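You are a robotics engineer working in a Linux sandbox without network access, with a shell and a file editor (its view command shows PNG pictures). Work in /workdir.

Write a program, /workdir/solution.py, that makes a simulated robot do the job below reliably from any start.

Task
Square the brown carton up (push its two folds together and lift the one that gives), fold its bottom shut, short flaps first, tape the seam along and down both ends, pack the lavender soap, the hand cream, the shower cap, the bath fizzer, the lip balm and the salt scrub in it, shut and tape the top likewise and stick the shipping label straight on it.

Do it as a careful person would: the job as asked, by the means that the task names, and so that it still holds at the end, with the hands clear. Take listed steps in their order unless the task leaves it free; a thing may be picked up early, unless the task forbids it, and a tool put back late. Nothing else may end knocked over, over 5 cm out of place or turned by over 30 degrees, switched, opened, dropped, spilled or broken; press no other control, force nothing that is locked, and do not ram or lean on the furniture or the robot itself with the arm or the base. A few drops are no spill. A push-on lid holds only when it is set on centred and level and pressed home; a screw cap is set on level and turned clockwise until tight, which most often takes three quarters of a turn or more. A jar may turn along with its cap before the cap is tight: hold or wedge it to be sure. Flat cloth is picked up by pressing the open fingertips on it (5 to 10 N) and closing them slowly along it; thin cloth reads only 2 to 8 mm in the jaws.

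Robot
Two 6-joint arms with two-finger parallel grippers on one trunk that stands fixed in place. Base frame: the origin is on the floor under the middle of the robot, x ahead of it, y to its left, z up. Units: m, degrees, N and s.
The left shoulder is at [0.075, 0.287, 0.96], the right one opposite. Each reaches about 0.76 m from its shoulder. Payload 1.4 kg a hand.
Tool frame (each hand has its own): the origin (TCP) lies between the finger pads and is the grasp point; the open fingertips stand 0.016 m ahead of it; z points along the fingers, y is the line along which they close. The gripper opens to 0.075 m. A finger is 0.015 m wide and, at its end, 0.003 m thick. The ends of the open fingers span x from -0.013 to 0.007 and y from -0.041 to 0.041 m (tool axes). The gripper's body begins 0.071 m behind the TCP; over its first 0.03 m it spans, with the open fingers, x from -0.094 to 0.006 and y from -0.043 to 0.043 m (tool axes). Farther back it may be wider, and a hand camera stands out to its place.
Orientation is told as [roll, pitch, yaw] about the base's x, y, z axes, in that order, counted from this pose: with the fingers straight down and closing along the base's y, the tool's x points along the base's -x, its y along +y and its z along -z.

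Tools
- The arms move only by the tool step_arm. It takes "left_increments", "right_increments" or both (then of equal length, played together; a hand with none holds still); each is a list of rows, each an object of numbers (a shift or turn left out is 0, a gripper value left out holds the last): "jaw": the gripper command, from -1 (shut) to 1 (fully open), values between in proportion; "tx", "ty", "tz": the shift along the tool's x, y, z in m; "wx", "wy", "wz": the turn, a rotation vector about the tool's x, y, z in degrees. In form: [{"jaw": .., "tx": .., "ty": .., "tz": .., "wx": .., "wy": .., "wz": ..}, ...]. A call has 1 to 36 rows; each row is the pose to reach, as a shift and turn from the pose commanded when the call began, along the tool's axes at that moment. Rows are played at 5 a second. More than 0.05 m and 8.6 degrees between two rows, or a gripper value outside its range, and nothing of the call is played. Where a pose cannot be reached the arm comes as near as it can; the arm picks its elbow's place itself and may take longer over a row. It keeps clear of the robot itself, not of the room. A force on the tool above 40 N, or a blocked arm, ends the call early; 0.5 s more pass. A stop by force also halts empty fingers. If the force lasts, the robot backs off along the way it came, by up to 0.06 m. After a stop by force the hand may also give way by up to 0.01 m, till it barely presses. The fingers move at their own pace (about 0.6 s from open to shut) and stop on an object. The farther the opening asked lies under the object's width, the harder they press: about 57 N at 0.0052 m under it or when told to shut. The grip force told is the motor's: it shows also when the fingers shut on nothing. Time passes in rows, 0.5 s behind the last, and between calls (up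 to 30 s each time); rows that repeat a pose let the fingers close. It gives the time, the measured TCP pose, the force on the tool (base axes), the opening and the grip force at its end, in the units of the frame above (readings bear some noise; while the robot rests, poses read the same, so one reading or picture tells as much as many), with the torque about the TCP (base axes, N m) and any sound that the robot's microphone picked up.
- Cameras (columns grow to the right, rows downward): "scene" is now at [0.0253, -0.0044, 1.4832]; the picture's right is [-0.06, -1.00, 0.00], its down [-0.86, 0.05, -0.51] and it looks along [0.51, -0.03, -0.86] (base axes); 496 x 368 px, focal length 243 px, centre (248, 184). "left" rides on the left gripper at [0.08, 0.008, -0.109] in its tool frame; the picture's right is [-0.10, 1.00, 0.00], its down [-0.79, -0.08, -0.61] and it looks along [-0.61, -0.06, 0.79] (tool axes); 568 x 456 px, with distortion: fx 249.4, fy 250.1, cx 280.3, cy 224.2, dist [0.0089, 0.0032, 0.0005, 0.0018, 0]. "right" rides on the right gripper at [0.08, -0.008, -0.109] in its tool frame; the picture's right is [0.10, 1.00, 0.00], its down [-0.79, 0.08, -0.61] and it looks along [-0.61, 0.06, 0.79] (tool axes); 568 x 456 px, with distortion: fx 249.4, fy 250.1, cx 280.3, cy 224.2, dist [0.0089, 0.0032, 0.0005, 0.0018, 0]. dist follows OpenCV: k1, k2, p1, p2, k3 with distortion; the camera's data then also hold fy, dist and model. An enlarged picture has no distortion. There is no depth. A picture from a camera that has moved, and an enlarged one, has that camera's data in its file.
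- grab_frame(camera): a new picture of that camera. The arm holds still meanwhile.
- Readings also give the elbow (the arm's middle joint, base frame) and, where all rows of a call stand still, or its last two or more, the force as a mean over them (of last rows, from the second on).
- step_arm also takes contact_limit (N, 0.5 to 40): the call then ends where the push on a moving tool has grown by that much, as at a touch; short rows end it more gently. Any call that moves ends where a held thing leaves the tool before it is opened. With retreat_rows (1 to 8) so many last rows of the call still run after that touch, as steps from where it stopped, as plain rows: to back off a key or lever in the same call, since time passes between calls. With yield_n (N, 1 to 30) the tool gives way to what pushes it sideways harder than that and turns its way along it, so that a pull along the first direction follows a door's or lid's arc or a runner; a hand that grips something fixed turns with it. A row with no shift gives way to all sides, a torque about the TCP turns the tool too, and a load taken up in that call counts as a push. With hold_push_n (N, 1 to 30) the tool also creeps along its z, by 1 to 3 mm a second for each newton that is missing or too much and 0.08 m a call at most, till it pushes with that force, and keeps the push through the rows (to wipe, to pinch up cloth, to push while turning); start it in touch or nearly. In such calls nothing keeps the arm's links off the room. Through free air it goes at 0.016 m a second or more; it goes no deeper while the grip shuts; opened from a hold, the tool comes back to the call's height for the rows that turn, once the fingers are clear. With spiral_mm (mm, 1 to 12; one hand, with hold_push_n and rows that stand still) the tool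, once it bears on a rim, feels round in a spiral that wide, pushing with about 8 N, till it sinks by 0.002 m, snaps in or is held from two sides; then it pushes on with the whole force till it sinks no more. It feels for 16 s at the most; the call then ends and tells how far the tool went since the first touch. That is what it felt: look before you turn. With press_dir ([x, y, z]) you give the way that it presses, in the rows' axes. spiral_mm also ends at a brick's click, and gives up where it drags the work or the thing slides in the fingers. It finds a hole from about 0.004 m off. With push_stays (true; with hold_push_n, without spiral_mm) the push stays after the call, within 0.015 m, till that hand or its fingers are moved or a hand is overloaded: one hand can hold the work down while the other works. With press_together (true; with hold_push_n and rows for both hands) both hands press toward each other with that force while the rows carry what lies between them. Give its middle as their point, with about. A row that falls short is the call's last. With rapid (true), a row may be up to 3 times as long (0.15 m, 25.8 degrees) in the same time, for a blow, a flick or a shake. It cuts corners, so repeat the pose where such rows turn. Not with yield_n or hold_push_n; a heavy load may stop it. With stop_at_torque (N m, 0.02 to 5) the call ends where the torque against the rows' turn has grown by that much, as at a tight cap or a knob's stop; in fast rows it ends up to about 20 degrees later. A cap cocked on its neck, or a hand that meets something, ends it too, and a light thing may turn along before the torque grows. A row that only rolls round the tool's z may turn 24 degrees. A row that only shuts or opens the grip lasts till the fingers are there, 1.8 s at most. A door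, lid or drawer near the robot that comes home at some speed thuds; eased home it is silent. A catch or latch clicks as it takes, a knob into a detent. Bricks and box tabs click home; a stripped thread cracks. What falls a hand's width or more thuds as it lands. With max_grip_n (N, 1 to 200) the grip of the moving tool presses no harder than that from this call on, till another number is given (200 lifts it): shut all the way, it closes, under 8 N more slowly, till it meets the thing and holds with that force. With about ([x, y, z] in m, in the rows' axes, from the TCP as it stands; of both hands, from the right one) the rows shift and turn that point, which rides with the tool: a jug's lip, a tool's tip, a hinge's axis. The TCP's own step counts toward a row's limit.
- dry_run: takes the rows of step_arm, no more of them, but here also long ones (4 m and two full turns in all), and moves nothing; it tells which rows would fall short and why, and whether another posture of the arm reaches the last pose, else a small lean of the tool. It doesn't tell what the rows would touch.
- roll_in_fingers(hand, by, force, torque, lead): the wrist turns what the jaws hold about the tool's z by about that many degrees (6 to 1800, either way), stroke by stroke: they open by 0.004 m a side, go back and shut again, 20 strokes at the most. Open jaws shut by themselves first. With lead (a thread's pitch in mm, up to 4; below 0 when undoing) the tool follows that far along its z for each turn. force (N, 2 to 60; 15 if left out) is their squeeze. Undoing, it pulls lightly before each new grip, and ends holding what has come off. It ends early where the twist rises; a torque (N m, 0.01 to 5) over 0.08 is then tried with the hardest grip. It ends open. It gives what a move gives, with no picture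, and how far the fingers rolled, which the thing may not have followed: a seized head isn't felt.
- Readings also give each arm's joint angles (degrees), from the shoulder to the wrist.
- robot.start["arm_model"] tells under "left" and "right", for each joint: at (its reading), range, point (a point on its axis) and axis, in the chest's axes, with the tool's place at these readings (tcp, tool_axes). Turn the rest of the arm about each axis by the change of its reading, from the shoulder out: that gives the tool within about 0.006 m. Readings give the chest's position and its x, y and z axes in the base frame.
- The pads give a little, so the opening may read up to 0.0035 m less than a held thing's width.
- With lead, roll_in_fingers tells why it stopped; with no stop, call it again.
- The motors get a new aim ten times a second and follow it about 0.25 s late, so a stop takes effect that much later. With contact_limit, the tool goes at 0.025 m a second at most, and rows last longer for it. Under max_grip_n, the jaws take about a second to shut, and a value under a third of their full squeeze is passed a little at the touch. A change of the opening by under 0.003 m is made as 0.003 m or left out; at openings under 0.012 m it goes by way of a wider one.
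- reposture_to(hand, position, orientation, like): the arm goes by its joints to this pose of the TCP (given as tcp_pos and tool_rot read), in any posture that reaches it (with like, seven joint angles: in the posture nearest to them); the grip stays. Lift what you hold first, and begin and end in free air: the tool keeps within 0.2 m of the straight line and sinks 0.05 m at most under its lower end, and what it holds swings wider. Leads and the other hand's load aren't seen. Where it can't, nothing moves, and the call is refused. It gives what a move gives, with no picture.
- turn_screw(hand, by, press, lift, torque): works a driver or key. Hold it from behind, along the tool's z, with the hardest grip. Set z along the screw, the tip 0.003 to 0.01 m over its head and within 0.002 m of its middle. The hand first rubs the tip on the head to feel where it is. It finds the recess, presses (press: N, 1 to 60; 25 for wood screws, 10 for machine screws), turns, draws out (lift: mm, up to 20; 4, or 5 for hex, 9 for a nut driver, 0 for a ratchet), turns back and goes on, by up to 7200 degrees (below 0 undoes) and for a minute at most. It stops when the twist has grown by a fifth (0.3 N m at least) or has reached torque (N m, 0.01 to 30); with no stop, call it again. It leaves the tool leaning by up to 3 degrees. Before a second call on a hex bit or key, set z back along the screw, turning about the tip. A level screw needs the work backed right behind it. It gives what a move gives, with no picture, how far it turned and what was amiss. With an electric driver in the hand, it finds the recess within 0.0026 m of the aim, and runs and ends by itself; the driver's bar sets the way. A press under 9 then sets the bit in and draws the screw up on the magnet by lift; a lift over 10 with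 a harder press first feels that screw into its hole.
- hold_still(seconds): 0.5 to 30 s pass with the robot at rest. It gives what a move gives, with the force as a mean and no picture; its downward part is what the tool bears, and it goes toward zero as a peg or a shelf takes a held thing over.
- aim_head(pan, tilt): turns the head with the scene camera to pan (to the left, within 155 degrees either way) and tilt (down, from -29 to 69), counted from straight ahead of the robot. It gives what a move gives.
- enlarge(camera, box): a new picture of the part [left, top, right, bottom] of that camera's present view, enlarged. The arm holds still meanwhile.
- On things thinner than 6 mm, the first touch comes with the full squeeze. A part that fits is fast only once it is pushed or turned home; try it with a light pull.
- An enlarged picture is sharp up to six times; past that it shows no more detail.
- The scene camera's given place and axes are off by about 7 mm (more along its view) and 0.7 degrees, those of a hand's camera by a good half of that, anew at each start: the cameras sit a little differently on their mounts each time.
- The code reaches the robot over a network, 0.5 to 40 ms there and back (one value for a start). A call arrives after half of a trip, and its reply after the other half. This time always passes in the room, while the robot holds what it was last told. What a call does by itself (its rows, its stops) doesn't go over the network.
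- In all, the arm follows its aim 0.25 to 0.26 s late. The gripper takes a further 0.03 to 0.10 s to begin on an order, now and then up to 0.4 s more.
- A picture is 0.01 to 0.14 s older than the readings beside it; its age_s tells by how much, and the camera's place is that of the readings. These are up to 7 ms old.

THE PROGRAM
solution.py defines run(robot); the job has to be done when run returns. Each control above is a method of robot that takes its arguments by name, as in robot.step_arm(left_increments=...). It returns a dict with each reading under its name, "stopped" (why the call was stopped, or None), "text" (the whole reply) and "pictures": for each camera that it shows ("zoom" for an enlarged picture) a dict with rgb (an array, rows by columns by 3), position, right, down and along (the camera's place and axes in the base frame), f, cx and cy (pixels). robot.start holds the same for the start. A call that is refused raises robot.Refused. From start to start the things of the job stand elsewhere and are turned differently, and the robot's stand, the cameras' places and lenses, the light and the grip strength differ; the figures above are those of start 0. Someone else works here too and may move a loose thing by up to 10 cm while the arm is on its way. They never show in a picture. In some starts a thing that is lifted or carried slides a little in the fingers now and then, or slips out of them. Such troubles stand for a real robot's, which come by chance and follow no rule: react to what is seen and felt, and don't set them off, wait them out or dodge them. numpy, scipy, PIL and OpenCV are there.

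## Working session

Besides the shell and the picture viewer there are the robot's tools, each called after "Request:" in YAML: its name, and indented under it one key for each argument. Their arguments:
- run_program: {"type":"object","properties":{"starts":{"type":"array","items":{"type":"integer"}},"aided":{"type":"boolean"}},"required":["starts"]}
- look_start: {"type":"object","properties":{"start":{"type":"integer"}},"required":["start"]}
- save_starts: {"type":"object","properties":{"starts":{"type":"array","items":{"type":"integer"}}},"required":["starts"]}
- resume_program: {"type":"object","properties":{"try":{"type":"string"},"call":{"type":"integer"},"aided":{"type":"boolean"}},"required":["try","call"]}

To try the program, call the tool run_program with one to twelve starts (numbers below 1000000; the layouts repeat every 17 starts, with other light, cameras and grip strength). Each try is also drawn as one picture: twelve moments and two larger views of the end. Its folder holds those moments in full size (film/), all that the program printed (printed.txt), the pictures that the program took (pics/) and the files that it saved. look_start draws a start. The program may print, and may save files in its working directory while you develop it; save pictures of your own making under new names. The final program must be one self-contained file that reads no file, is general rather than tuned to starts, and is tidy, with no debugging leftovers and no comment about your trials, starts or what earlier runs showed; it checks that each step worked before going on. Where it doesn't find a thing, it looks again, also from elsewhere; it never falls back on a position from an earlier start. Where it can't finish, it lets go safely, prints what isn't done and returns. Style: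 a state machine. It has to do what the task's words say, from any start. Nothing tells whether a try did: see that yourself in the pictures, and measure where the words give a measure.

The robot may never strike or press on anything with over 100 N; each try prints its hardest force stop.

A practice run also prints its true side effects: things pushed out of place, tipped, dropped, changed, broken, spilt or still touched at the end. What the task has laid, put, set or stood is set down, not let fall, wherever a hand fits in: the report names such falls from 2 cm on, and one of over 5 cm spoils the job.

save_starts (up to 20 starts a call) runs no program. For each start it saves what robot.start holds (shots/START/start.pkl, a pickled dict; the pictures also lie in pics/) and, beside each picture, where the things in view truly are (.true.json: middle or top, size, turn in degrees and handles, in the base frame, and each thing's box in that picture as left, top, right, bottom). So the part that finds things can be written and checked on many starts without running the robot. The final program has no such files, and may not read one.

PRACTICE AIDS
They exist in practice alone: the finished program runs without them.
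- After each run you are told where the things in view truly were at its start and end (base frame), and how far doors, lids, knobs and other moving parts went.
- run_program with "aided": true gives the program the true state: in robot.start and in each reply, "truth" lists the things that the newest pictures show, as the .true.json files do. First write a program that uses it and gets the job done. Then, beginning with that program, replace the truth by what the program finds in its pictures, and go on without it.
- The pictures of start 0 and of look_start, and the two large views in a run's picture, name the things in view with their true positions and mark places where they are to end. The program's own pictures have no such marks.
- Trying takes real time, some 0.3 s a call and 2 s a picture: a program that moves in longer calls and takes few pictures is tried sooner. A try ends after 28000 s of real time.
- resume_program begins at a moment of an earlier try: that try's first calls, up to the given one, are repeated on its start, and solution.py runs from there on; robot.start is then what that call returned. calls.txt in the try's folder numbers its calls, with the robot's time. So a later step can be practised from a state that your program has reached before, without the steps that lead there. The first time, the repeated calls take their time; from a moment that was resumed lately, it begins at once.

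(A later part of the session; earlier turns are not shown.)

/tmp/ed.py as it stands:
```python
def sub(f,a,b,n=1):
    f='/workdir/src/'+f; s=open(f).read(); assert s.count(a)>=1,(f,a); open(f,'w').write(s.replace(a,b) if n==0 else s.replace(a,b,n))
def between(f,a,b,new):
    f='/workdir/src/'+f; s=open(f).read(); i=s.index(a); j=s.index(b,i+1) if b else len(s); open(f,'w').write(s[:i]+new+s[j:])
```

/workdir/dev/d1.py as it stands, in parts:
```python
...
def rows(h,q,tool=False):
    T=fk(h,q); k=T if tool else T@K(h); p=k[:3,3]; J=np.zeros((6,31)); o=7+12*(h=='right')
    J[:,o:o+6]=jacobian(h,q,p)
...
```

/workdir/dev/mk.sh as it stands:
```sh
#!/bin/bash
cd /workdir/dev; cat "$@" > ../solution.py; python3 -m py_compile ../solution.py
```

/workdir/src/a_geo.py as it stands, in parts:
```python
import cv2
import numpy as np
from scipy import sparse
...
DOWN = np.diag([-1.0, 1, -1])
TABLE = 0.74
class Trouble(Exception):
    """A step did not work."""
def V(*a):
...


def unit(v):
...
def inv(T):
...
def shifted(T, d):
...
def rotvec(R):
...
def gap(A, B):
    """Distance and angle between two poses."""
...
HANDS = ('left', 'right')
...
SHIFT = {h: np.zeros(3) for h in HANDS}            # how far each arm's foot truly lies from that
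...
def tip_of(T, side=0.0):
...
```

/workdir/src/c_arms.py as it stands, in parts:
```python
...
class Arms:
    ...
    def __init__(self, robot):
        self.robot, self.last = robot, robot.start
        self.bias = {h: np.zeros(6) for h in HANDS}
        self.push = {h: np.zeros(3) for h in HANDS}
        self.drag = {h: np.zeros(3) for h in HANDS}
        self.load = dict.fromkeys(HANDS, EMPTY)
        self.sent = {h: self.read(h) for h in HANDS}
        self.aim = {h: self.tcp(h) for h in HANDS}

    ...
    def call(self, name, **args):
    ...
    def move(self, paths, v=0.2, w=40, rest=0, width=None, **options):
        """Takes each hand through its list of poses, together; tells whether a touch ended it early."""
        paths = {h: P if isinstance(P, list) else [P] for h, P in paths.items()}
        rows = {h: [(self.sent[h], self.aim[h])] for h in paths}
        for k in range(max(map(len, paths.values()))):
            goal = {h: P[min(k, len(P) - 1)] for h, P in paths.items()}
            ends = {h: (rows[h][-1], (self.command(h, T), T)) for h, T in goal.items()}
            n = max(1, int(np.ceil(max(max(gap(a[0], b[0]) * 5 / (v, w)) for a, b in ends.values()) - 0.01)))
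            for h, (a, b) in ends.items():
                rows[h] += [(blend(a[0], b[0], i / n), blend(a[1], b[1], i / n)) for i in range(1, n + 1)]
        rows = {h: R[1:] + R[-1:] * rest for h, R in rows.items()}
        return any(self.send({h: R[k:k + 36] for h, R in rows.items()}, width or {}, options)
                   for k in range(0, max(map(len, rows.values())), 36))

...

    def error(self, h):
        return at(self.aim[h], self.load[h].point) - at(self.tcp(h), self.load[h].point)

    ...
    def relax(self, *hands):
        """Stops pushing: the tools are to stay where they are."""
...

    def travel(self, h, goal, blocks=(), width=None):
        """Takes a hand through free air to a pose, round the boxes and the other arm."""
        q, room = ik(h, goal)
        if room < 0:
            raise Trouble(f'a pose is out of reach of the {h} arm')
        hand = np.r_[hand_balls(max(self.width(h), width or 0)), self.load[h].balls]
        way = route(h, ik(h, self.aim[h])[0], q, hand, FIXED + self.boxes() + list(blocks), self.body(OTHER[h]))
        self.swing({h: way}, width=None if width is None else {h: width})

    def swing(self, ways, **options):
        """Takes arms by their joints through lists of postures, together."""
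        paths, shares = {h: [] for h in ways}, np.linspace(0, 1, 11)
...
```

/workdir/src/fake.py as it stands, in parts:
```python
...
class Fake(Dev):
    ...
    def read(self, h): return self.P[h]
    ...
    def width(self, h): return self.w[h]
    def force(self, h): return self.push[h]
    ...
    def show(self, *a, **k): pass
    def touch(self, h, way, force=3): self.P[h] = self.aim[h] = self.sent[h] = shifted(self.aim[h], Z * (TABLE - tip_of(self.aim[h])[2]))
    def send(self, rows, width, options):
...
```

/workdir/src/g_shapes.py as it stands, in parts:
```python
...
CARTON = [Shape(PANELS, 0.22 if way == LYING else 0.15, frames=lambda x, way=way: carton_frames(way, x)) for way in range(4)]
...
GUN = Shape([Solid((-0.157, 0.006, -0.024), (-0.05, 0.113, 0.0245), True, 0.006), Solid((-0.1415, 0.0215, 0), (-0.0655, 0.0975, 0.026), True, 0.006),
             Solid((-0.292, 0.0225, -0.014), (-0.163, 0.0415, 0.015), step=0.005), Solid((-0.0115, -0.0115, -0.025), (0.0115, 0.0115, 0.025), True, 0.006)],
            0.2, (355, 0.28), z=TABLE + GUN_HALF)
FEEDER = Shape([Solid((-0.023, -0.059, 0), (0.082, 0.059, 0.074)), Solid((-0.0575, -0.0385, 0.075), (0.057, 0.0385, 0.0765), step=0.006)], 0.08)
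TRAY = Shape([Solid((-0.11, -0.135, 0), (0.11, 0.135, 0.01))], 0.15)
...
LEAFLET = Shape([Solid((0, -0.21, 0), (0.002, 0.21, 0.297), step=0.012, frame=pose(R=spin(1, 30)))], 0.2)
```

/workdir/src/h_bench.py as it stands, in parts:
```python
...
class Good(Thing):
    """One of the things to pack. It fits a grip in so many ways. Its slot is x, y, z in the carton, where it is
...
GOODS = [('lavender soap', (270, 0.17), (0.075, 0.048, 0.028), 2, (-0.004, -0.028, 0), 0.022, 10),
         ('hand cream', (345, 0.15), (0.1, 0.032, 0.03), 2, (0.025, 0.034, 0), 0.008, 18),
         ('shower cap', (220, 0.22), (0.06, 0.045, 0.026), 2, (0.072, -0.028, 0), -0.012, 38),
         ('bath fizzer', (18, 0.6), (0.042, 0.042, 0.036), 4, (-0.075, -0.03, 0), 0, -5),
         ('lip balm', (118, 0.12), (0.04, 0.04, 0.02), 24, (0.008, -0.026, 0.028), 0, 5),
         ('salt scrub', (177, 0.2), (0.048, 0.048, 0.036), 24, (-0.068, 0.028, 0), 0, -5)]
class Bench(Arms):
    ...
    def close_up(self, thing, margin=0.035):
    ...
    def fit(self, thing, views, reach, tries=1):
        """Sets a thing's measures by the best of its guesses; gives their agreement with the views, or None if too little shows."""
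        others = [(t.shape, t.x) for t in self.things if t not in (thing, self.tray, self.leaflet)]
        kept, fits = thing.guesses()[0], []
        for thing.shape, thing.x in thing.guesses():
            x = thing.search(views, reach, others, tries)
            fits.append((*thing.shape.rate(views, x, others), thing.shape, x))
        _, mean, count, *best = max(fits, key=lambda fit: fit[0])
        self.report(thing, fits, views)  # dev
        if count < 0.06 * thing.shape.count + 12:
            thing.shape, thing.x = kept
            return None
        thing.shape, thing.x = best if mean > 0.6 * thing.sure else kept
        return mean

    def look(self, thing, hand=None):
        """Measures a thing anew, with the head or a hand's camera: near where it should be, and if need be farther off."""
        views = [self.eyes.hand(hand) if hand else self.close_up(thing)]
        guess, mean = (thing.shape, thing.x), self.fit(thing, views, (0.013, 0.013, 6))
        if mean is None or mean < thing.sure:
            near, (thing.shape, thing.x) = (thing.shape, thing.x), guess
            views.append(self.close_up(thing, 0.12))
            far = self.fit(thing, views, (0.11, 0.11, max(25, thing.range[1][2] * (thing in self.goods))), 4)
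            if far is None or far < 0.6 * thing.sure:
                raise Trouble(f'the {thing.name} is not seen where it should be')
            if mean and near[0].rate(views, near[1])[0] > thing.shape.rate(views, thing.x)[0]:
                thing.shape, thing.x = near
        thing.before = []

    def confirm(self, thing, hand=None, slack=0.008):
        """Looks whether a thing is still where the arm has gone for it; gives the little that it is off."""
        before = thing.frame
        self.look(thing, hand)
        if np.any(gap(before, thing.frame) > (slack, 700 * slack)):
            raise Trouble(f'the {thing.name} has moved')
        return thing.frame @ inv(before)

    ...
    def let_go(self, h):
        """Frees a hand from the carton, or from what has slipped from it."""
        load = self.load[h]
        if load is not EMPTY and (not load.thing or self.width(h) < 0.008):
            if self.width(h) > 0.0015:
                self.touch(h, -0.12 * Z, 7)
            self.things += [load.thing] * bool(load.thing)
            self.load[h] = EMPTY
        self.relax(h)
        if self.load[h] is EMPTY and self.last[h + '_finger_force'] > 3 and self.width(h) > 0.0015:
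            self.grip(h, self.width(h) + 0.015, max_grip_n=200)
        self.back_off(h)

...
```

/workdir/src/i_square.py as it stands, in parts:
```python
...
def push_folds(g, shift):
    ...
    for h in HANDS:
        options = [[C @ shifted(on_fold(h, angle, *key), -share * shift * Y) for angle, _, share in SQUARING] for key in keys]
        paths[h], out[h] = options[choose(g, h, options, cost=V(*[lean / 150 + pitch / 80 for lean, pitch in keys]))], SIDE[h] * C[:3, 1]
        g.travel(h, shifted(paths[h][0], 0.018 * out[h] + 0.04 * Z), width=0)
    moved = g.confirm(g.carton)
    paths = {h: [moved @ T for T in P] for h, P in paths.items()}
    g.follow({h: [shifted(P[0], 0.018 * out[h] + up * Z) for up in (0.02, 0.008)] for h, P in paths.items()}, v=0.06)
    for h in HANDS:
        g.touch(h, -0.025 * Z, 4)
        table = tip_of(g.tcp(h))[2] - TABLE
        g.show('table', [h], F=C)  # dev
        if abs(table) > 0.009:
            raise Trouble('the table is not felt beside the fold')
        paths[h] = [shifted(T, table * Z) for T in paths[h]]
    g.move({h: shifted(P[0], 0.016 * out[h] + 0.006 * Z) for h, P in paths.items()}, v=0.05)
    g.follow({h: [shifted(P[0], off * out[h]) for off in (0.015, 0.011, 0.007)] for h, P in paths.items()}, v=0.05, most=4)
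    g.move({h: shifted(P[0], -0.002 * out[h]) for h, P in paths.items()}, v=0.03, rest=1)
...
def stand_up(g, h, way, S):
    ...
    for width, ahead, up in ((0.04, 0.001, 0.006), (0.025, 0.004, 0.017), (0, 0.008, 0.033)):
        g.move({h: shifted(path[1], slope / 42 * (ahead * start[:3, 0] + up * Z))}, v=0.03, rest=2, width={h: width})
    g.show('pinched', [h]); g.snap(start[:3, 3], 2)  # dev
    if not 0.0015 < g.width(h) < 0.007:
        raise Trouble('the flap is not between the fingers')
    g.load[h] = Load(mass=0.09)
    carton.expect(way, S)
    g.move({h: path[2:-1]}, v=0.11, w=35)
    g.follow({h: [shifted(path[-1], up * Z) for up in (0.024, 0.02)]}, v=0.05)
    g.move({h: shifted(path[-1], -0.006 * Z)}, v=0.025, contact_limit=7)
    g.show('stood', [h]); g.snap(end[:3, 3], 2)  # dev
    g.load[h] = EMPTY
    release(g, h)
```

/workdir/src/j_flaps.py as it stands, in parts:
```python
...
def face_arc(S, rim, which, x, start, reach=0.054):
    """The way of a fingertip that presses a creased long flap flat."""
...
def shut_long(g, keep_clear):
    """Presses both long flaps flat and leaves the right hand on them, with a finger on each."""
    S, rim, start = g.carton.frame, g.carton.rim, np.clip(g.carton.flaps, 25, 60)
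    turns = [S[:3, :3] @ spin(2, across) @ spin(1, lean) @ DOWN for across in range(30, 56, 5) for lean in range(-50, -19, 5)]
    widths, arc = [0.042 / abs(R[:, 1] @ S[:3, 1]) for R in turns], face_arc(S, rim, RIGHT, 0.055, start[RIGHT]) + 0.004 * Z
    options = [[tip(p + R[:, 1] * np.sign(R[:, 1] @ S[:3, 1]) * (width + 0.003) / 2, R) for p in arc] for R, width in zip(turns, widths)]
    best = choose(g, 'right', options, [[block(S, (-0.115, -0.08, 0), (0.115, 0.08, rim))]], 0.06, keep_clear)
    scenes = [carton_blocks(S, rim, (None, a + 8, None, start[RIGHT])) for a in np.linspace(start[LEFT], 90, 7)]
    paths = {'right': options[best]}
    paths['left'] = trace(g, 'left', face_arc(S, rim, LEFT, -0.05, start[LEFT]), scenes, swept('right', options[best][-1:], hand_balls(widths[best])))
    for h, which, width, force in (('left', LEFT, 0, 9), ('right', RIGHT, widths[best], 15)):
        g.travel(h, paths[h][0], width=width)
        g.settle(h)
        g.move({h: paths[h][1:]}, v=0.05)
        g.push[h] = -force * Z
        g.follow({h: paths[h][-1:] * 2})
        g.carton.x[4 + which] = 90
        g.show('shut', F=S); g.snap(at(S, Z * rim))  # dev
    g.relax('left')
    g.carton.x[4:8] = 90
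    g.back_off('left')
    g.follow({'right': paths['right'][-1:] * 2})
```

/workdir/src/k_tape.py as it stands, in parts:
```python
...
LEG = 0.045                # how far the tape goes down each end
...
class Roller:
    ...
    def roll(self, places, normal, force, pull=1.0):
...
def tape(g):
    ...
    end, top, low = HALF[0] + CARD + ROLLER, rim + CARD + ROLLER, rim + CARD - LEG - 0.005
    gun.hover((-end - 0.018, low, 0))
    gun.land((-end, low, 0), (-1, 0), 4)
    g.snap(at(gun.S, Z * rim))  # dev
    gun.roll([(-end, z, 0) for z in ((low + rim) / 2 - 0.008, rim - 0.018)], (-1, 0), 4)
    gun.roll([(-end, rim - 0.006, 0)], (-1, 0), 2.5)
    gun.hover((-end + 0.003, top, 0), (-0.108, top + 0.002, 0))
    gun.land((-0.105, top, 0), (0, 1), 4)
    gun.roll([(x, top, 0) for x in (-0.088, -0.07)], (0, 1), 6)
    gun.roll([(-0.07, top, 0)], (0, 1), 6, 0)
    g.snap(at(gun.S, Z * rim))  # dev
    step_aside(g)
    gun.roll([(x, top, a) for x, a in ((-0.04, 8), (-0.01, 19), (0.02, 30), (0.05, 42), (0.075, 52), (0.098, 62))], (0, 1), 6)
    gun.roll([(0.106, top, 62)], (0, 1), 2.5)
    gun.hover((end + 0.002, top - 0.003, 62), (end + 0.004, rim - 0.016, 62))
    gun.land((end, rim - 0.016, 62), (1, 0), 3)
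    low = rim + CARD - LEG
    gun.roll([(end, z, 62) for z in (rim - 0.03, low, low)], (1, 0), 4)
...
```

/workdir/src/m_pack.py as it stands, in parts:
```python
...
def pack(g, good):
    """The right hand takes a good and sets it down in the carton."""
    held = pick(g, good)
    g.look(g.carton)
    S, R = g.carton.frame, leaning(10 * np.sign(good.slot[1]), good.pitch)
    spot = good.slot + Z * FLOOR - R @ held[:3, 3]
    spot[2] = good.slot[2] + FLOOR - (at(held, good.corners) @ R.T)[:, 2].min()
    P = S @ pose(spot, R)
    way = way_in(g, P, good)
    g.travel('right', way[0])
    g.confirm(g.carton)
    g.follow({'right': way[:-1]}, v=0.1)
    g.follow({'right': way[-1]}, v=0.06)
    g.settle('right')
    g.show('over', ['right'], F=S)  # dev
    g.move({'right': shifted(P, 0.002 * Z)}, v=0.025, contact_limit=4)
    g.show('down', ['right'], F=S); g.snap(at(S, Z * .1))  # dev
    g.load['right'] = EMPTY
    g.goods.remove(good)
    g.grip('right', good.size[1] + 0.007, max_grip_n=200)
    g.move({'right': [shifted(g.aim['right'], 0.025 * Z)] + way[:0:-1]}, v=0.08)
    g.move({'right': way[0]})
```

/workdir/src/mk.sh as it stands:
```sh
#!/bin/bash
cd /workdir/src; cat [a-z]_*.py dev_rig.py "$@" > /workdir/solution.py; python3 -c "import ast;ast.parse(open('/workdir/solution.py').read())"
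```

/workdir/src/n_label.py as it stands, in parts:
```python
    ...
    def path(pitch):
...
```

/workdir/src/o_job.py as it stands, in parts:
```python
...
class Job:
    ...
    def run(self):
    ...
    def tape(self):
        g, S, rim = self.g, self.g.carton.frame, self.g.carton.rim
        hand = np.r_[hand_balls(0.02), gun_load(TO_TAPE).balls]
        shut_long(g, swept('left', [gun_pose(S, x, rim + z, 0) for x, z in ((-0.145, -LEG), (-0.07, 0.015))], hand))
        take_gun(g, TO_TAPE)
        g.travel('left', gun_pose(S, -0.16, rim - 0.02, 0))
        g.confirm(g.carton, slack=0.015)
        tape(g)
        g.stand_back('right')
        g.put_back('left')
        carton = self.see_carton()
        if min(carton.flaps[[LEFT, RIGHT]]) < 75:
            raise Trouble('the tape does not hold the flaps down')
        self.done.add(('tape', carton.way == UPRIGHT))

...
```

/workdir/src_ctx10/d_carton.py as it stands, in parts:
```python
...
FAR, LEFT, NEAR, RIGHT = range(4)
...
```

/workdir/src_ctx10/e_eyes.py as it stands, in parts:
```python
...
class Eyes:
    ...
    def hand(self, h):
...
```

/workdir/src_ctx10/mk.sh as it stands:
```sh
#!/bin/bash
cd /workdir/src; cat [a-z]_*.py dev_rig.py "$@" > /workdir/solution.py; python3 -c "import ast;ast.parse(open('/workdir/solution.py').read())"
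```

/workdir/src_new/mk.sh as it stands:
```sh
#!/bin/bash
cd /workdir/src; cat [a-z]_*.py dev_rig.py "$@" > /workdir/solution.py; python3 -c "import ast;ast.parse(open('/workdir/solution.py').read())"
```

```bash
cd /workdir/src; cat > /tmp/e.py <<'E'
exec(open('/tmp/ed.py').read())
between('c_arms.py', '''        """Takes each hand through its list of poses, together; tells''', '''        paths = {h: P if''', '''        """Takes each hand through its list of poses, together."""
''')
between('c_arms.py', '''        return any(self.send(''', '''    def error(self, h):''', '''        for k in range(0, max(map(len, rows.values())), 36):
            self.send({h: R[k:k + 36] for h, R in rows.items()}, width or {}, options)

    def send(self, rows, width, options):
        args = {}
        for h, R in rows.items():
            steps = [inv(self.sent[h]) @ T for T, _ in R]
            values = [map(float, (*D[:3, 3], *np.degrees(rotvec(D[:3, :3])))) for D in steps]
            jaw = {'jaw': float(np.clip(width[h] / 0.0375 - 1, -1, 1))} if h in width else {}
            args[h + '_increments'] = [dict(zip(('tx', 'ty', 'tz', 'wx', 'wy', 'wz'), row), **jaw) for row in values]
        reply = self.call('step_arm', **args, **options)
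        for h, R in rows.items():
            self.sent[h], self.aim[h] = R[-1]
            short = h + ' hand out of reach' in reply['text']
            if reply['stopped'] or short:
                self.adrift.add(h)
            if reply['stopped'] or (short and any(gap(self.sent[h], self.read(h)) > (0.005, 2))):
                self.sent[h] = self.read(h)
                self.relax(h)
        if reply['stopped']:
            raise Trouble(reply['stopped'])
        if 'would meet' in reply['text']:
            raise Trouble('an arm is in the way of the other')

    def anchor(self, h):
        """After a move that fell short the robot's command is known only roughly; in free air it can be set outright."""
        angles = Rotation.from_matrix(self.sent[h][:3, :3] @ DOWN.T).as_euler('xyz', degrees=True)
        with suppress(self.robot.Refused):
            self.call('reposture_to', hand=h, position=(self.sent[h][:3, 3] - SHIFT[h]).tolist(), orientation=angles.tolist(),
                      like=list(self.last[h + '_joint angles']))
            self.adrift.remove(h)

''')
sub('c_arms.py', "        self.sent = {h: self.read(h) for h in HANDS}\n", "        self.sent, self.adrift = {h: self.read(h) for h in HANDS}, set()\n")
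between('c_arms.py', "    def touch(self", "    def travel(", '''    def touch(self, h, way, force, step=0.004):
        """Goes along a way step by step, till the tool meets something."""
        start, before, n = self.aim[h], self.force(h), int(np.ceil(np.linalg.norm(way) / step))
        for k in range(1, n + 1):
            self.move({h: shifted(start, way * k / n)}, v=0.04)
            if unit(way) @ (self.force(h) - before) > force:
                return

''')
sub('c_arms.py', "        self.swing({h: way}, width=None if width is None else {h: width})\n", "        self.swing({h: way}, width=None if width is None else {h: width})\n        if h in self.adrift:\n            self.anchor(h)\n")
sub('a_geo.py', "import cv2\n", "from contextlib import suppress\n\nimport cv2\n")
sub('h_bench.py', "self.touch(h, -0.12 * Z, 7)", "self.touch(h, -0.12 * Z, 6, 0.007)")
sub('h_bench.py', "count < 0.06 * thing.shape.count + 12", "count < 0.1 * thing.shape.count + 10")
between('h_bench.py', "    def look(self, thing, hand=None):", "            near, (thing.shape", '''    def look(self, thing, hand=None, hidden=False):
        """Measures a thing anew, with the head or a hand's camera: near where it should be, and if need be farther off."""
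        views = [self.eyes.hand(hand) if hand else self.close_up(thing)]
        guess, mean = (thing.shape, thing.x), self.fit(thing, views, (0.013, 0.013, 6))
        if mean is None and hidden:
            return
        if mean is None or mean < thing.sure:
''')
sub('h_bench.py', "        self.look(thing, hand)\n", "        self.look(thing, hand, hidden=hand is None)\n")
sub('i_square.py', "g.touch(h, -0.025 * Z, 4)", "g.touch(h, -0.021 * Z, 4.5, 0.0035)")
sub('i_square.py', '''for up in (0.024, 0.02)]}, v=0.05)
    g.move({h: shifted(path[-1], -0.006 * Z)}, v=0.025, contact_limit=7)''', '''for up in (0.028, 0.022)]}, v=0.05)
    g.touch(h, -0.03 * Z, 5, 0.005)''')
sub('m_pack.py', "    g.move({'right': shifted(P, 0.002 * Z)}, v=0.025, contact_limit=4)\n", "    g.move({'right': shifted(P, 0.016 * Z)}, v=0.05)\n    g.touch('right', -0.015 * Z, 4, 0.005)\n")
sub('j_flaps.py', "for across in range(30, 56, 5) for lean in range(-50, -19, 5)]", "for across in range(30, 51, 5) for lean in range(-60, -29, 5)]")
sub('j_flaps.py', "face_arc(S, rim, RIGHT, 0.055, start[RIGHT])", "face_arc(S, rim, RIGHT, 0.08, start[RIGHT])")
sub('j_flaps.py', "0.06, keep_clear)", "0.06, keep_clear,\n                  V(*[R[2, 2] / 3 for R in turns]))")
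sub('o_job.py', "((-0.145, -LEG), (-0.07, 0.015))", "((-0.145, -LEG), (-0.125, 0.02), (-0.075, 0.015))")
sub('o_job.py', "        g.confirm(g.carton, slack=0.015)\n", "")
sub('k_tape.py', "(-0.088, -0.07)], (0, 1), 6)\n    gun.roll([(-0.07, top, 0)]", "(-0.09, -0.075)], (0, 1), 6)\n    gun.roll([(-0.075, top, 0)]")
sub('fake.py', "def touch(self, h, way, force=3): self.P[h] = self.aim[h] = self.sent[h] = shifted(self.aim[h], Z * (TABLE - tip_of(self.aim[h])[2]))", "def touch(self, h, way, force=3, step=0): self.P[h] = self.aim[h] = self.sent[h] = shifted(self.aim[h], Z * max(way[2] * .75, TABLE - tip_of(self.aim[h])[2]))")
sub('fake.py', "def look(self, thing, hand=None):", "def look(self, thing, hand=None, hidden=False):")
E
python3 /tmp/e.py; cat > x3.py <<'E'
def trial(g, job):
    g.strict = False; job.TRIES = 2
    job.run()
E
python3 - <<'E'
exec(open('/workdir/src/lib.py').read())
print([s.count for s in CARTON], GUN.count, FEEDER.count, TRAY.count, LEAFLET.count, [Good(*g).shape.count for g in GOODS])
E
time python3 fake.py 9 v 2>&1 | grep -E -A6 "== tape|^---" | cut -c1-200
```

```text
[904, 904, 904, 904] 394 260 220 240 [152, 164, 128, 116, 74, 86]
== tape 388 19 32 88 80 42 80 32
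   choose shut_long right 29 room 34 clear 19 apart 31
   trace left 0.0 44/44 45/40 45/36 45/32 44/27 43/21 42/15
   choose back_off left 3 room 44 clear 19 apart 46
   choose step_aside right 1421 room 38 clear 18 apart 60
== tip_over 388 19 32 88 90 90 90 90
   clasp left 420 15 11 0 0.56 12 10
--
== tape^ 407 15 33 90 80 42 80 32
   choose shut_long right 29 room 38 clear 19 apart 29
   trace left 0.0 46/41 48/41 49/37 49/34 50/29 50/25 49/20
   choose back_off left 11 room 49 clear 19 apart 46
   choose step_aside right 1421 room 41 clear 18 apart 60
== label^ 407 15 33 90 90 90 90 90
   choose peel_label left 0 room 18 clear 52 apart 60
--
--- 9 robot 808s cpu 17s
real	0m18.010s
user	0m21.735s
sys	0m0.830s
```

```bash
cd /workdir/src; ./mk.sh x3.py
```

```text
(no output)
```

Request:
run_program:
  starts: [11,1,8,9]
  aided: true

```text
start 11: the program ran to its end; ended at 649 s after 474 calls; force stops 0; side effects: none; picture: runs/074_start11/film.png
truly, at the start (base frame, m): lavender soap middle [0.336, -0.424, 0.758], turned -1.0 degrees; brown carton inside top [0.382, 0.14, 0.818], turned -79.0 degrees; hand cream middle [0.356, -0.34, 0.759], turned -7.0 degrees; shower cap middle [0.342, -0.254, 0.757], turned -1.0 degrees; bath fizzer middle [0.457, -0.262, 0.762], turned -7.0 degrees; lip balm middle [0.459, -0.347, 0.754], turned -4.0 degrees; salt scrub middle [0.441, -0.428, 0.762], turned -4.0 degrees; shipping label middle [0.589, 0.221, 0.815], turned -99.0 degrees; brown carton front bottom flap middle [0.339, 0.132, 0.742], turned to 0.0 degrees (shut 90.0, open 0.0); brown carton back bottom flap middle [0.367, -0.015, 0.751], turned to 0.0 degrees (shut 90.0, open 0.0); brown carton left bottom flap middle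 [0.336, 0.167, 0.748], turned to 0.0 degrees (shut 90.0, open 0.0); brown carton right bottom flap middle [0.377, -0.049, 0.744], turned to -0.0 degrees (shut 90.0, open 0.0); gift tray middle [0.391, -0.342, 0.745], turned -4.0 degrees; brown carton back wall middle [0.454, 0.001, 0.751], turned to 178.0 degrees (shut 90.0, open 0.0); brown carton left wall middle [0.419, 0.183, 0.748], turned to 2.0 degrees (shut 90.0, open 0.0); brown carton right wall middle [0.461, -0.034, 0.744], turned to 2.0 degrees (shut 90.0, open 0.0)
truly, at the end (base frame, m): brown carton middle [0.357, 0.092, 0.866], turned -145.0 degrees; lavender soap middle [0.336, -0.424, 0.758], turned -1.0 degrees; brown carton inside top [0.402, 0.03, 0.911], turned -145.0 degrees; hand cream middle [0.356, -0.34, 0.759], turned -7.0 degrees; shower cap middle [0.342, -0.254, 0.757], turned -1.0 degrees; bath fizzer middle [0.457, -0.262, 0.762], turned -7.0 degrees; lip balm middle [0.459, -0.347, 0.754], turned -4.0 degrees; salt scrub middle [0.441, -0.428, 0.762], turned -4.0 degrees; shipping label middle [0.589, 0.221, 0.815], turned -99.0 degrees
truly, parts that move: brown carton front bottom flap turns from 90 (shut) to 0 (open) degrees: 0 at the start, -1.4 to 90.3 on the way, 90.3 at the end; brown carton back bottom flap turns from 90 (shut) to 0 (open) degrees: 0 at the start, -29.1 to 90.3 on the way, 90.3 at the end; brown carton left bottom flap turns from 90 (shut) to 0 (open) degrees: 0 at the start, -0.6 to 134.5 on the way, 90 at the end; brown carton right bottom flap turns from 90 (shut) to 0 (open) degrees: -0 at the start, -0 to 127 on the way, 90 at the end; brown carton back wall turns from 90 (shut) to 0 (open) degrees: 178 at the start, 45 to 178 on the way, 92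 at the end; brown carton left wall turns from 90 (shut) to 0 (open) degrees: 2 at the start, 2 to 135 on the way, 88 at the end; brown carton right wall turns from 90 (shut) to 0 (open) degrees: 2 at the start, 2 to 135 on the way, 88 at the end; brown carton back top flap turns from 90 (shut) to 0 (open) degrees: 0 at the start, -0.1 to 0.8 on the way, -0.1 at the end
Trouble with taping the seam: the tape does not hold the flaps down
Trouble with taping the seam: the roller does not meet the carton
Not done: taping the seam, and all that comes after it.

start 1: the program ran to its end; ended at 573 s after 429 calls; force stops 0; side effects: none; picture: runs/074_start1/film.png
truly, at the start (base frame, m): lavender soap middle [0.393, -0.239, 0.758], turned -93.0 degrees; brown carton inside top [0.456, 0.127, 0.818], turned -107.0 degrees; hand cream middle [0.476, -0.263, 0.759], turned -99.0 degrees; shower cap middle [0.562, -0.252, 0.757], turned -93.0 degrees; bath fizzer middle [0.551, -0.366, 0.762], turned -99.0 degrees; lip balm middle [0.465, -0.365, 0.754], turned -96.0 degrees; salt scrub middle [0.385, -0.344, 0.762], turned -96.0 degrees; shipping label middle [0.645, 0.304, 0.815], turned -96.0 degrees; brown carton back bottom flap middle [0.37, -0.003, 0.751], turned to 0.0 degrees (shut 90.0, open 0.0); brown carton right bottom flap middle [0.364, -0.038, 0.744], turned to -0.0 degrees (shut 90.0, open 0.0); brown carton right wall middle [0.445, -0.063, 0.744], turned to 2.0 degrees (shut 90.0, open 0.0); brown carton front bottom flap middle [0.414, 0.14, 0.742], turned to 0.0 degrees (shut 90.0, open 0.0); gift tray middle [0.472, -0.298, 0.745], turned -96.0 degrees; brown carton back wall middle [0.455, -0.029, 0.751], turned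 to 178.0 degrees (shut 90.0, open 0.0); brown carton left bottom flap middle [0.428, 0.173, 0.748], turned to 0.0 degrees (shut 90.0, open 0.0); brown carton right top flap middle [0.526, -0.088, 0.744], turned to -0.0 degrees (shut 90.0, open 0.0)
truly, at the end (base frame, m): brown carton middle [0.46, 0.125, 0.866], turned -153.0 degrees; lavender soap middle [0.393, -0.239, 0.758], turned -93.0 degrees; brown carton inside top [0.495, 0.056, 0.911], turned -153.0 degrees; hand cream middle [0.476, -0.263, 0.759], turned -99.0 degrees; shower cap middle [0.562, -0.252, 0.757], turned -93.0 degrees; bath fizzer middle [0.551, -0.366, 0.762], turned -99.0 degrees; lip balm middle [0.465, -0.365, 0.754], turned -96.0 degrees; salt scrub middle [0.385, -0.344, 0.762], turned -96.0 degrees; shipping label middle [0.645, 0.304, 0.815], turned -96.0 degrees
truly, parts that move: brown carton back bottom flap turns from 90 (shut) to 0 (open) degrees: 0 at the start, -25.2 to 90.3 on the way, 90 at the end; brown carton right bottom flap turns from 90 (shut) to 0 (open) degrees: -0 at the start, -0 to 126.4 on the way, 89.7 at the end; brown carton right wall turns from 90 (shut) to 0 (open) degrees: 2 at the start, 2 to 135 on the way, 89.3 at the end; brown carton front bottom flap turns from 90 (shut) to 0 (open) degrees: 0 at the start, -1.2 to 90.3 on the way, 90 at the end; brown carton back wall turns from 90 (shut) to 0 (open) degrees: 178 at the start, 45 to 178 on the way, 90.7 at the end; brown carton left bottom flap turns from 90 (shut) to 0 (open) degrees: 0 at the start, 0 to 127.5 on the way, 89.7 at the end; brown carton right top flap turns from 90 (shut) to 0 (open) degrees: -0 at the start, -0 to -0 on the way, -0 at the end; brown carton back top flap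 turns from 90 (shut) to 0 (open) degrees: 0 at the start, -0.4 to 1.2 on the way, 1.2 at the end
Trouble with taping the seam: the roller is caught
Trouble with taping the seam: the roller is caught
Not done: taping the seam, and all that comes after it.

start 8: the program ran to its end; ended at 568 s after 427 calls; force stops 0; side effects: none; picture: runs/074_start8/film.png
truly, at the start (base frame, m): brown carton middle [0.396, 0.1, 0.742], turned -68.0 degrees; lavender soap middle [0.515, -0.368, 0.758], turned 90.0 degrees; brown carton inside top [0.355, 0.083, 0.818], turned -68.0 degrees; hand cream middle [0.431, -0.349, 0.759], turned 84.0 degrees; shower cap middle [0.345, -0.364, 0.757], turned 90.0 degrees; bath fizzer middle [0.351, -0.25, 0.762], turned 84.0 degrees; lip balm middle [0.436, -0.246, 0.754], turned 87.0 degrees; salt scrub middle [0.517, -0.263, 0.762], turned 87.0 degrees; shipping label middle [0.605, 0.296, 0.815], turned -93.0 degrees; gift tray middle [0.432, -0.314, 0.745], turned 87.0 degrees; brown carton left bottom flap middle [0.304, 0.1, 0.748], turned to 0.0 degrees (shut 90.0, open 0.0); brown carton front bottom flap middle [0.314, 0.066, 0.742], turned to 0.0 degrees (shut 90.0, open 0.0); brown carton left wall middle [0.383, 0.132, 0.748], turned to 2.0 degrees (shut 90.0, open 0.0); brown carton right bottom flap middle [0.387, -0.103, 0.744], turned to -0.0 degrees (shut 90.0, open 0.0); brown carton back bottom flap middle [0.37, -0.072, 0.751], turned to 0.0 degrees (shut 90.0, open 0.0); brown carton back wall middle [0.453, -0.039, 0.751], turned to 178.0 degrees (shut 90.0, open 0.0)
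truly, at the end (base frame, m): brown carton middle [0.405, 0.121, 0.866], turned -151.0 degrees; lavender soap middle [0.515, -0.368, 0.758], turned 90.0 degrees; brown carton inside top [0.442, 0.054, 0.911], turned -151.0 degrees; hand cream middle [0.431, -0.349, 0.759], turned 84.0 degrees; shower cap middle [0.345, -0.364, 0.757], turned 90.0 degrees; bath fizzer middle [0.351, -0.25, 0.762], turned 84.0 degrees; lip balm middle [0.436, -0.246, 0.754], turned 87.0 degrees; salt scrub middle [0.51, -0.293, 0.762], turned 87.0 degrees; shipping label middle [0.605, 0.296, 0.815], turned -93.0 degrees; red tape gun middle [0.409, 0.505, 0.769], turned -54.0 degrees
truly, parts that move: brown carton left bottom flap turns from 90 (shut) to 0 (open) degrees: 0 at the start, 0 to 131.7 on the way, 88.7 at the end; brown carton front bottom flap turns from 90 (shut) to 0 (open) degrees: 0 at the start, -1.4 to 90.3 on the way, 53 at the end; brown carton left wall turns from 90 (shut) to 0 (open) degrees: 2 at the start, 2 to 135 on the way, 87.5 at the end; brown carton right bottom flap turns from 90 (shut) to 0 (open) degrees: -0 at the start, -0 to 126.7 on the way, 90 at the end; brown carton back bottom flap turns from 90 (shut) to 0 (open) degrees: 0 at the start, -31.4 to 90.3 on the way, 53 at the end; brown carton back wall turns from 90 (shut) to 0 (open) degrees: 178 at the start, 45 to 178 on the way, 92.5 at the end; brown carton back top flap turns from 90 (shut) to 0 (open) degrees: 0 at the start, -3.8 to 1.3 on the way, -2.3 at the end; brown carton front top flap turns from 90 (shut) to 0 (open) degrees: 0 at the start, 0 to 7.1 on the way, 7.1 at the end
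Trouble with taping the seam: the roller is caught
Trouble with taping the seam: the roller is caught
Not done: taping the seam, and all that comes after it.

start 9: the program ran to its end; ended at 602 s after 434 calls; force stops 1, the hardest at 43 N; side effects: pc gun is still touched; picture: runs/074_start9/film.png
truly, at the start (base frame, m): lavender soap middle [0.305, -0.203, 0.758], turned -107.0 degrees; brown carton inside top [0.336, 0.148, 0.818], turned -74.0 degrees; hand cream middle [0.379, -0.247, 0.759], turned -113.0 degrees; shower cap middle [0.466, -0.257, 0.757], turned -107.0 degrees; bath fizzer middle [0.426, -0.365, 0.762], turned -113.0 degrees; lip balm middle [0.344, -0.343, 0.754], turned -110.0 degrees; salt scrub middle [0.271, -0.303, 0.762], turned -110.0 degrees; shipping label middle [0.543, 0.267, 0.815], turned -98.0 degrees; gift tray middle [0.367, -0.28, 0.745], turned -110.0 degrees; brown carton front bottom flap middle [0.294, 0.136, 0.742], turned to 0.0 degrees (shut 90.0, open 0.0); brown carton left bottom flap middle [0.288, 0.171, 0.748], turned to 0.0 degrees (shut 90.0, open 0.0); brown carton back bottom flap middle [0.334, -0.008, 0.751], turned to 0.0 degrees (shut 90.0, open 0.0); brown carton right bottom flap middle [0.347, -0.041, 0.744], turned to -0.0 degrees (shut 90.0, open 0.0); brown carton left wall middle [0.37, 0.194, 0.748], turned to 2.0 degrees (shut 90.0, open 0.0); brown carton back wall middle [0.419, 0.015, 0.751], turned to 178.0 degrees (shut 90.0, open 0.0); brown carton left top flap middle [0.451, 0.217, 0.748], turned to 0.0 degrees (shut 90.0, open 0.0)
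truly, at the end (base frame, m): brown carton middle [0.431, 0.131, 0.866], turned -156.0 degrees; lavender soap middle [0.305, -0.203, 0.758], turned -107.0 degrees; brown carton inside top [0.462, 0.061, 0.911], turned -156.0 degrees; hand cream middle [0.379, -0.247, 0.759], turned -113.0 degrees; shower cap middle [0.466, -0.257, 0.757], turned -107.0 degrees; bath fizzer middle [0.426, -0.365, 0.762], turned -113.0 degrees; lip balm middle [0.344, -0.343, 0.754], turned -110.0 degrees; salt scrub middle [0.271, -0.303, 0.762], turned -110.0 degrees; shipping label middle [0.543, 0.267, 0.815], turned -98.0 degrees; red tape gun middle [0.098, 0.589, 0.962], turned -120.0 degrees
truly, parts that move: brown carton front bottom flap turns from 90 (shut) to 0 (open) degrees: 0 at the start, -1.4 to 90.3 on the way, 90 at the end; brown carton left bottom flap turns from 90 (shut) to 0 (open) degrees: 0 at the start, 0 to 131.1 on the way, 89.7 at the end; brown carton back bottom flap turns from 90 (shut) to 0 (open) degrees: 0 at the start, -15.3 to 90.3 on the way, 90 at the end; brown carton right bottom flap turns from 90 (shut) to 0 (open) degrees: -0 at the start, -0 to 127.3 on the way, 90 at the end; brown carton left wall turns from 90 (shut) to 0 (open) degrees: 2 at the start, 2 to 135 on the way, 88.8 at the end; brown carton back wall turns from 90 (shut) to 0 (open) degrees: 178 at the start, 45 to 178 on the way, 91.2 at the end; brown carton left top flap turns from 90 (shut) to 0 (open) degrees: 0 at the start, 0 to 0.1 on the way, 0.1 at the end; brown carton back top flap turns from 90 (shut) to 0 (open) degrees: 0 at the start, -0.4 to 1.5 on the way, 1.2 at the end
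Trouble with standing it on end: the flap is not between the fingers
Trouble with taping the seam: the roller is caught
Trouble with taping the seam: the roller is caught
Trouble while starting afresh: stopped in row 2 (left hand): the force on the tool passed its limit at 43 N (the readings are from after the stop); the commanded pose is now the measured one
Not done: taping the seam, and all that comes after it.
```

```bash
cd /workdir; sed -n '/== tape/,$p' runs/074_start11/log.txt | grep -v "heard: rip$" | cut -c1-190 | head -90
```

```text
== tape call 302 t 393 cpu 72
   choose shut_long right 29 room 31 clear 19 apart 31
   trace left 0.0 44/41 44/38 45/34 44/30 44/26 43/21 42/16
[310] shut l [-48  20 187] e[ 2 -1  5] 1d F[-2 -1 -7] w0 | r [-280 -253  244] e[ 2 -1  0] 0d F[ 0 -1  0] w0
      [311] snap 405 27 34 88 90 90 90 31
[316] shut l [-47  20 186] e[ 3 -1  4] 1d F[-1 -1 -9] w0 | r [ 55   3 187] e[1 2 1] 1d F[  0   0 -14] w66
      [317] snap 404 28 34 88 90 90 90 90
   choose back_off left 6 room 43 clear 18 apart 52
      [322] see tape gun: 480 299 -56 r0.86 n151 | true 483 300 -55
[326] gun l [-179   32  -20] e[ 1  0 -1] 0d F[ 0 -2 -2] w22
   call 329 | the right forearm leant on something, up to 6 N
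[331] ('hover', (np.float64(-0.1435), 0.1295, 0)) l [-142    2  128] e[ 1  2 -1] 1d F[ 0  0 -1] w22 | r [ 52   3 187] e[-2  2  1] 1d F[ -1  -1 -16] w66
[332] [-0.126  0.13   0.   ] l [-126    0  129] e[ 0  0 -1] 1d F[4 0 0] w22 | r [ 52   3 187] e[-2  2  1] 1d F[  0  -1 -15] w66
[333] [-0.126  0.13   0.   ] l [-126    1  129] e[-1  1 -1] 1d F[ 4  0 -2] w22 | r [ 52   3 187] e[-2  2  1] 1d F[  0   0 -15] w66
      [334] snap 404 29 34 88 90 90 nan 90
[335] [-0.126  0.145  0.   ] l [-127   -3  147] e[ 0 -3  2] 1d F[2 1 2] w22 | r [ 52   3 187] e[-2  2  1] 1d F[  0   1 -16] w66
[336] [-0.126  0.158  0.   ] l [-127   -2  158] e[-1 -2  0] 1d F[4 1 3] w22 | r [ 52   3 187] e[-2  2  1] 1d F[  0   0 -15] w66
[337] [-0.126  0.17   0.   ] l [-126   -1  171] e[ 0 -1  1] 1d F[2 1 3] w22 | r [ 52   3 187] e[-2  2  1] 1d F[  1   0 -15] w66
[338] ('hover', (-0.108, 0.1935, 0)) l [-109    0  192] e[ 0  0 -1] 0d F[1 0 1] w22 | r [ 52   3 187] e[-2  2  1] 1d F[  1   0 -16] w66
[339] [-0.105  0.192  0.   ] l [-109   -2  192] e[-3 -2  1] 1d F[ 0 -1 -3] w22 | r [ 52   3 187] e[-2  2  1] 1d F[  0  -1 -16] w66
[340] [-0.105  0.192  0.   ] l [-109   -3  192] e[-3 -3  1] 1d F[-1 -3 -4] w22 | r [ 52   3 187] e[-2  2  1] 1d F[  0   1 -16] w66
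[341] [-0.09   0.192  0.   ] l [-98  -5 194] e[-8 -5  1] 2d F[ 0 -1 -6] w22 | r [ 52   3 187] e[-2  2  1] 1d F[ -1   0 -16] w66
[342] [-0.075  0.192  0.   ] l [-68   1 193] e[8 1 1] 1d F[ 1  0 -6] w22 | r [ 52   3 187] e[-2  2  1] 1d F[  0  -1 -14] w66
[343] [-0.075  0.192  0.   ] l [-69   1 193] e[6 1 1] 1d F[ 0  0 -6] w22 | r [ 52   3 187] e[-2  2  1] 1d F[  0   0 -15] w66
      [344] snap 404 29 34 88 90 90 90 90
   choose step_aside right 1421 room 36 clear 18 apart 60
[350] [-0.04   0.192  8.   ] l [-38   1 193] e[2 1 1] 1d F[ 1 -1 -5] w22 | r [ 10 -55 186] e[0 3 2] 1d F[  2   0 -13] w0
[351] [-0.01   0.192 19.   ] l [-13   0 194] e[-2  0  1] 0d F[ 1  0 -5] w22 | r [ 10 -54 187] e[0 4 3] 1d F[  1  -1 -14] w0
[352] [ 0.02   0.192 30.   ] l [ 17   1 194] e[-2  1  1] 1d F[ 2 -2 -6] w22 | r [ 10 -54 187] e[0 4 3] 1d F[  1   0 -14] w0
[353] [ 0.05   0.192 42.   ] l [ 46   1 193] e[-3  1  1] 1d F[ 3 -1 -7] w22 | r [ 10 -55 187] e[0 3 3] 1d F[  2  -1 -14] w0
[354] [ 0.075  0.192 52.   ] l [ 73   1 193] e[-1  1  1] 0d F[ 4 -2 -6] w22 | r [ 10 -55 187] e[0 3 3] 1d F[  1   1 -13] w0
[355] [ 0.098  0.192 62.   ] l [ 97   0 194] e[0 0 1] 0d F[ 5 -2 -7] w22 | r [ 10 -55 186] e[0 3 2] 1d F[  1   0 -15] w0
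[356] [ 0.106  0.192 62.   ] l [106  -1 193] e[ 1 -1  1] 0d F[ 3 -1 -2] w22 | r [ 10 -55 186] e[0 3 2] 1d F[  1   0 -14] w0
[357] ('hover', (np.float64(0.1295), 0.15999999999999998, 62)) l [129  -1 164] e[ 0 -1  3] 0d F[ 2  0 -1] w22 | r [ 10 -55 187] e[0 3 3] 1d F[  1   0 -14] w0
[358] [ 0.126  0.16  62.   ] l [126  -2 159] e[ 1 -2 -2] 1d F[-7  2  1] w22 | r [ 10 -55 187] e[0 3 3] 1d F[  0   0 -14] w0
[359] [ 0.126  0.16  62.   ] l [126   1 160] e[1 1 0] 0d F[-1 -1  1] w22 | r [ 10 -55 187] e[0 3 3] 1d F[  0   0 -14] w0
[360] [ 0.126  0.146 62.   ] l [126  -1 146] e[ 0 -1 -1] 1d F[ 0 -2 -2] w22 | r [ 10 -55 187] e[0 3 3] 1d F[  1   0 -15] w0
[361] [ 0.126  0.134 62.   ] l [121   1 139] e[-4  1  4] 1d F[-4  0 -3] w22 | r [ 10 -55 186] e[0 3 2] 1d F[  0   0 -15] w0
[362] [ 0.126  0.134 62.   ] l [121   0 136] e[-4  0  1] 1d F[-7 -1 -2] w22 | r [ 10 -55 186] e[0 3 2] 1d F[  1   0 -14] w0
      [363] snap 399 29 35 88 90 90 90 90
[364] [ 0.128  0.134 50.   ] l [120   1 133] e[-8  1 -2] 1d F[-8  2  0] w22 | r [ 10 -55 186] e[0 3 2] 1d F[  1   0 -14] w0
[365] [ 0.13   0.134 40.   ] l [119   3 135] e[-12   3   0] 1d F[-5  2  2] w22 | r [ 10 -55 186] e[0 3 2] 1d F[  0  -1 -15] w0
[366] [ 0.134  0.134 33.   ] l [122   2 134] e[-12   2  -1] 0d F[-4  2  1] w22 | r [ 10 -55 186] e[0 3 2] 1d F[  0   0 -15] w0
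[367] [ 0.138  0.134 26.   ] l [125   1 136] e[-13   1   1] 1d F[-5  2  1] w22 | r [ 10 -55 186] e[0 3 2] 1d F[  0   0 -14] w0
   call 368 | heard: snap
[368] ('hover', (np.float64(0.1655), 0.22599999999999998, 35)) l [169  -1 227] e[ 3 -1  0] 1d F[ 4 -3  1] w22 | r [ 10 -55 186] e[0 3 2] 1d F[  0   1 -14] w0
      [379] see carton: 403 29 35 86 37 88 88 24 r0.54 n499 | true 399 28 35 88 90 90 90 nan
      [380] see carton: 402 29 35 86 37 28 88 24 r0.53 n994 | true 399 28 35 88 90 90 90 nan
TROUBLE tape the tape does not hold the flaps down
[380]  l [300 329 982] e[ 0 -1 -2] 1d F[1 0 1] w47 | r [ 302 -329  983] e[ 2  1 -1] 0d F[0 0 1] w0
   choose back_off right 4 room -1 clear 60 apart 60
   call 381 | right hand out of reach, approached as far as the arm can: row 6 (row 6: joint 4 at its end (1 is at the shoulder); short by 0.006 m and 0.0 degrees)
   choose back_off left 3 room 0 clear 60 apart 60
      [386] see label feeder: 588 222 -9 r0.90 n187 | true 589 221 -9
      [387] see carton: 403 29 35 87 36 89 89 24 r0.54 n488 | true 401 29 35 90 nan nan nan nan
      [388] see carton: 403 29 35 87 37 28 86 24 r0.54 n1028 | true 401 29 35 90 nan nan nan nan
      [389] see tray: 388 -343 -4 r0.77 n165 
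      [390] see leaflet: 752 -10 8 r0.75 n235 
      [391] see lavender soap: 337 -424 -0 r0.95 n114 | true 336 -424 -1
      [392] see hand cream: 358 -340 -7 r0.90 n124 | true 356 -340 -7
      [393] see salt scrub: 442 -426 0 r0.82 n67 | true 441 -428 -4
      [394] see shower cap: 343 -254 -1 r0.87 n97 | true 342 -254 -1
      [395] see bath fizzer: 458 -261 -7 r0.93 n88 | true 457 -262 -7
      [396] see lip balm: 460 -346 0 r0.75 n57 | true 459 -347 -4
      [397] see tape gun: 475 299 -57 r0.84 n275 
== tape call 397 t 524 cpu 91
   choose shut_long right 28 room 33 clear 17 apart 34
   trace left 0.0 55/34 56/35 58/36 59/34 61/30 61/25 59/20
[403] shut l [-49  18 185] e[ 1 -3  3] 1d F[ 2  0 -8] w0 | r [-624 -354  244] e[-1  0  0] 0d F[ 0 -1  0] w0
      [404] snap 399 27 35 88 90 90 90 90
[410] shut l [-49  18 184] e[ 1 -3  2] 1d F[ 1  0 -7] w0 | r [ 54   5 187] e[0 4 1] 1d F[ -2   0 -15] w65
      [411] snap 399 28 35 88 90 90 90 90
   choose back_off left 0 room 55 clear 19 apart 46
      [416] see tape gun: 473 297 -57 r0.86 n174 | true 476 299 -56
[419] gun l [-180   32  -21] e[ 0  0 -2] 0d F[ 0  2 -1] w22
[424] ('hover', (np.float64(-0.1435), 0.1295, 0)) l [-142    1  128] e[ 2  1 -2] 0d F[-1 -2 -1] w22 | r [ 53   2 187] e[-1  1  1] 1d F[  1   0 -16] w65
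[425] [-0.126  0.13   0.   ] l [-130   -1  128] e[-4 -1 -2] 1d F[6 1 2] w22 | r [ 53   2 187] e[-1  1  1] 1d F[  0   1 -15] w65
[426] [-0.126  0.13   0.   ] l [-130    0  129] e[-4  0 -1] 1d F[2 1 0] w22 | r [ 53   2 187] e[-1  1  1] 1d F[  1   0 -15] w65
      [427] snap 399 29 35 88 90 90 nan 90
[428] [-0.126  0.145  0.   ] l [-130   -3  146] e[ 0 -3  2] 1d F[3 0 2] w22 | r [ 53   2 187] e[-1  1  1] 1d F[ -1  -1 -15] w65
[429] [-0.126  0.158  0.   ] l [-130   -2  158] e[ 0 -2  0] 1d F[4 1 3] w22 | r [ 53   2 187] e[-1  1  1] 1d F[  0   0 -15] w65
[430] [-0.126  0.17   0.   ] l [-129   -1  172] e[ 0 -1  2] 1d F[3 0 3] w22 | r [ 53   2 187] e[-1  1  1] 1d F[  0  -1 -16] w65
[431] ('hover', (-0.108, 0.1935, 0)) l [-113   -2  192] e[ 0 -2 -1] 0d F[1 1 3] w22 | r [ 53   2 187] e[-1  1  1] 1d F[  0   0 -16] w65
[432] [-0.105  0.192  0.   ] l [-113   -3  193] e[-3 -3  1] 1d F[ 1 -2 -6] w22 | r [ 53   2 187] e[-1  1  1] 1d F[  0   1 -15] w65
[433] [-0.105  0.192  0.   ] l [-111   -1  193] e[-2 -1  2] 1d F[0 0 0] w22 | r [ 53   2 187] e[-1  1  1] 1d F[  1   0 -15] w65
[434] [-0.09   0.192  0.   ] l [-93  -2 193] e[ 1 -2  0] 1d F[ 1 -1 -7] w22 | r [ 53   2 187] e[-1  1  1] 1d F[  0   0 -16] w65
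[435] [-0.075  0.192  0.   ] l [-77  -1 193] e[ 2 -1  0] 1d F[ 1  0 -3] w22 | r [ 53   2 187] e[-1  1  1] 1d F[  1   0 -16] w65
[436] [-0.075  0.192  0.   ] l [-77  -1 194] e[ 2 -1  1] 1d F[-1 -1 -6] w22 | r [ 53   2 187] e[-1  1  1] 1d F[  0   1 -16] w65
      [437] snap 399 29 35 88 90 90 90 90
   choose step_aside right 2070 room 35 clear 15 apart 60
```

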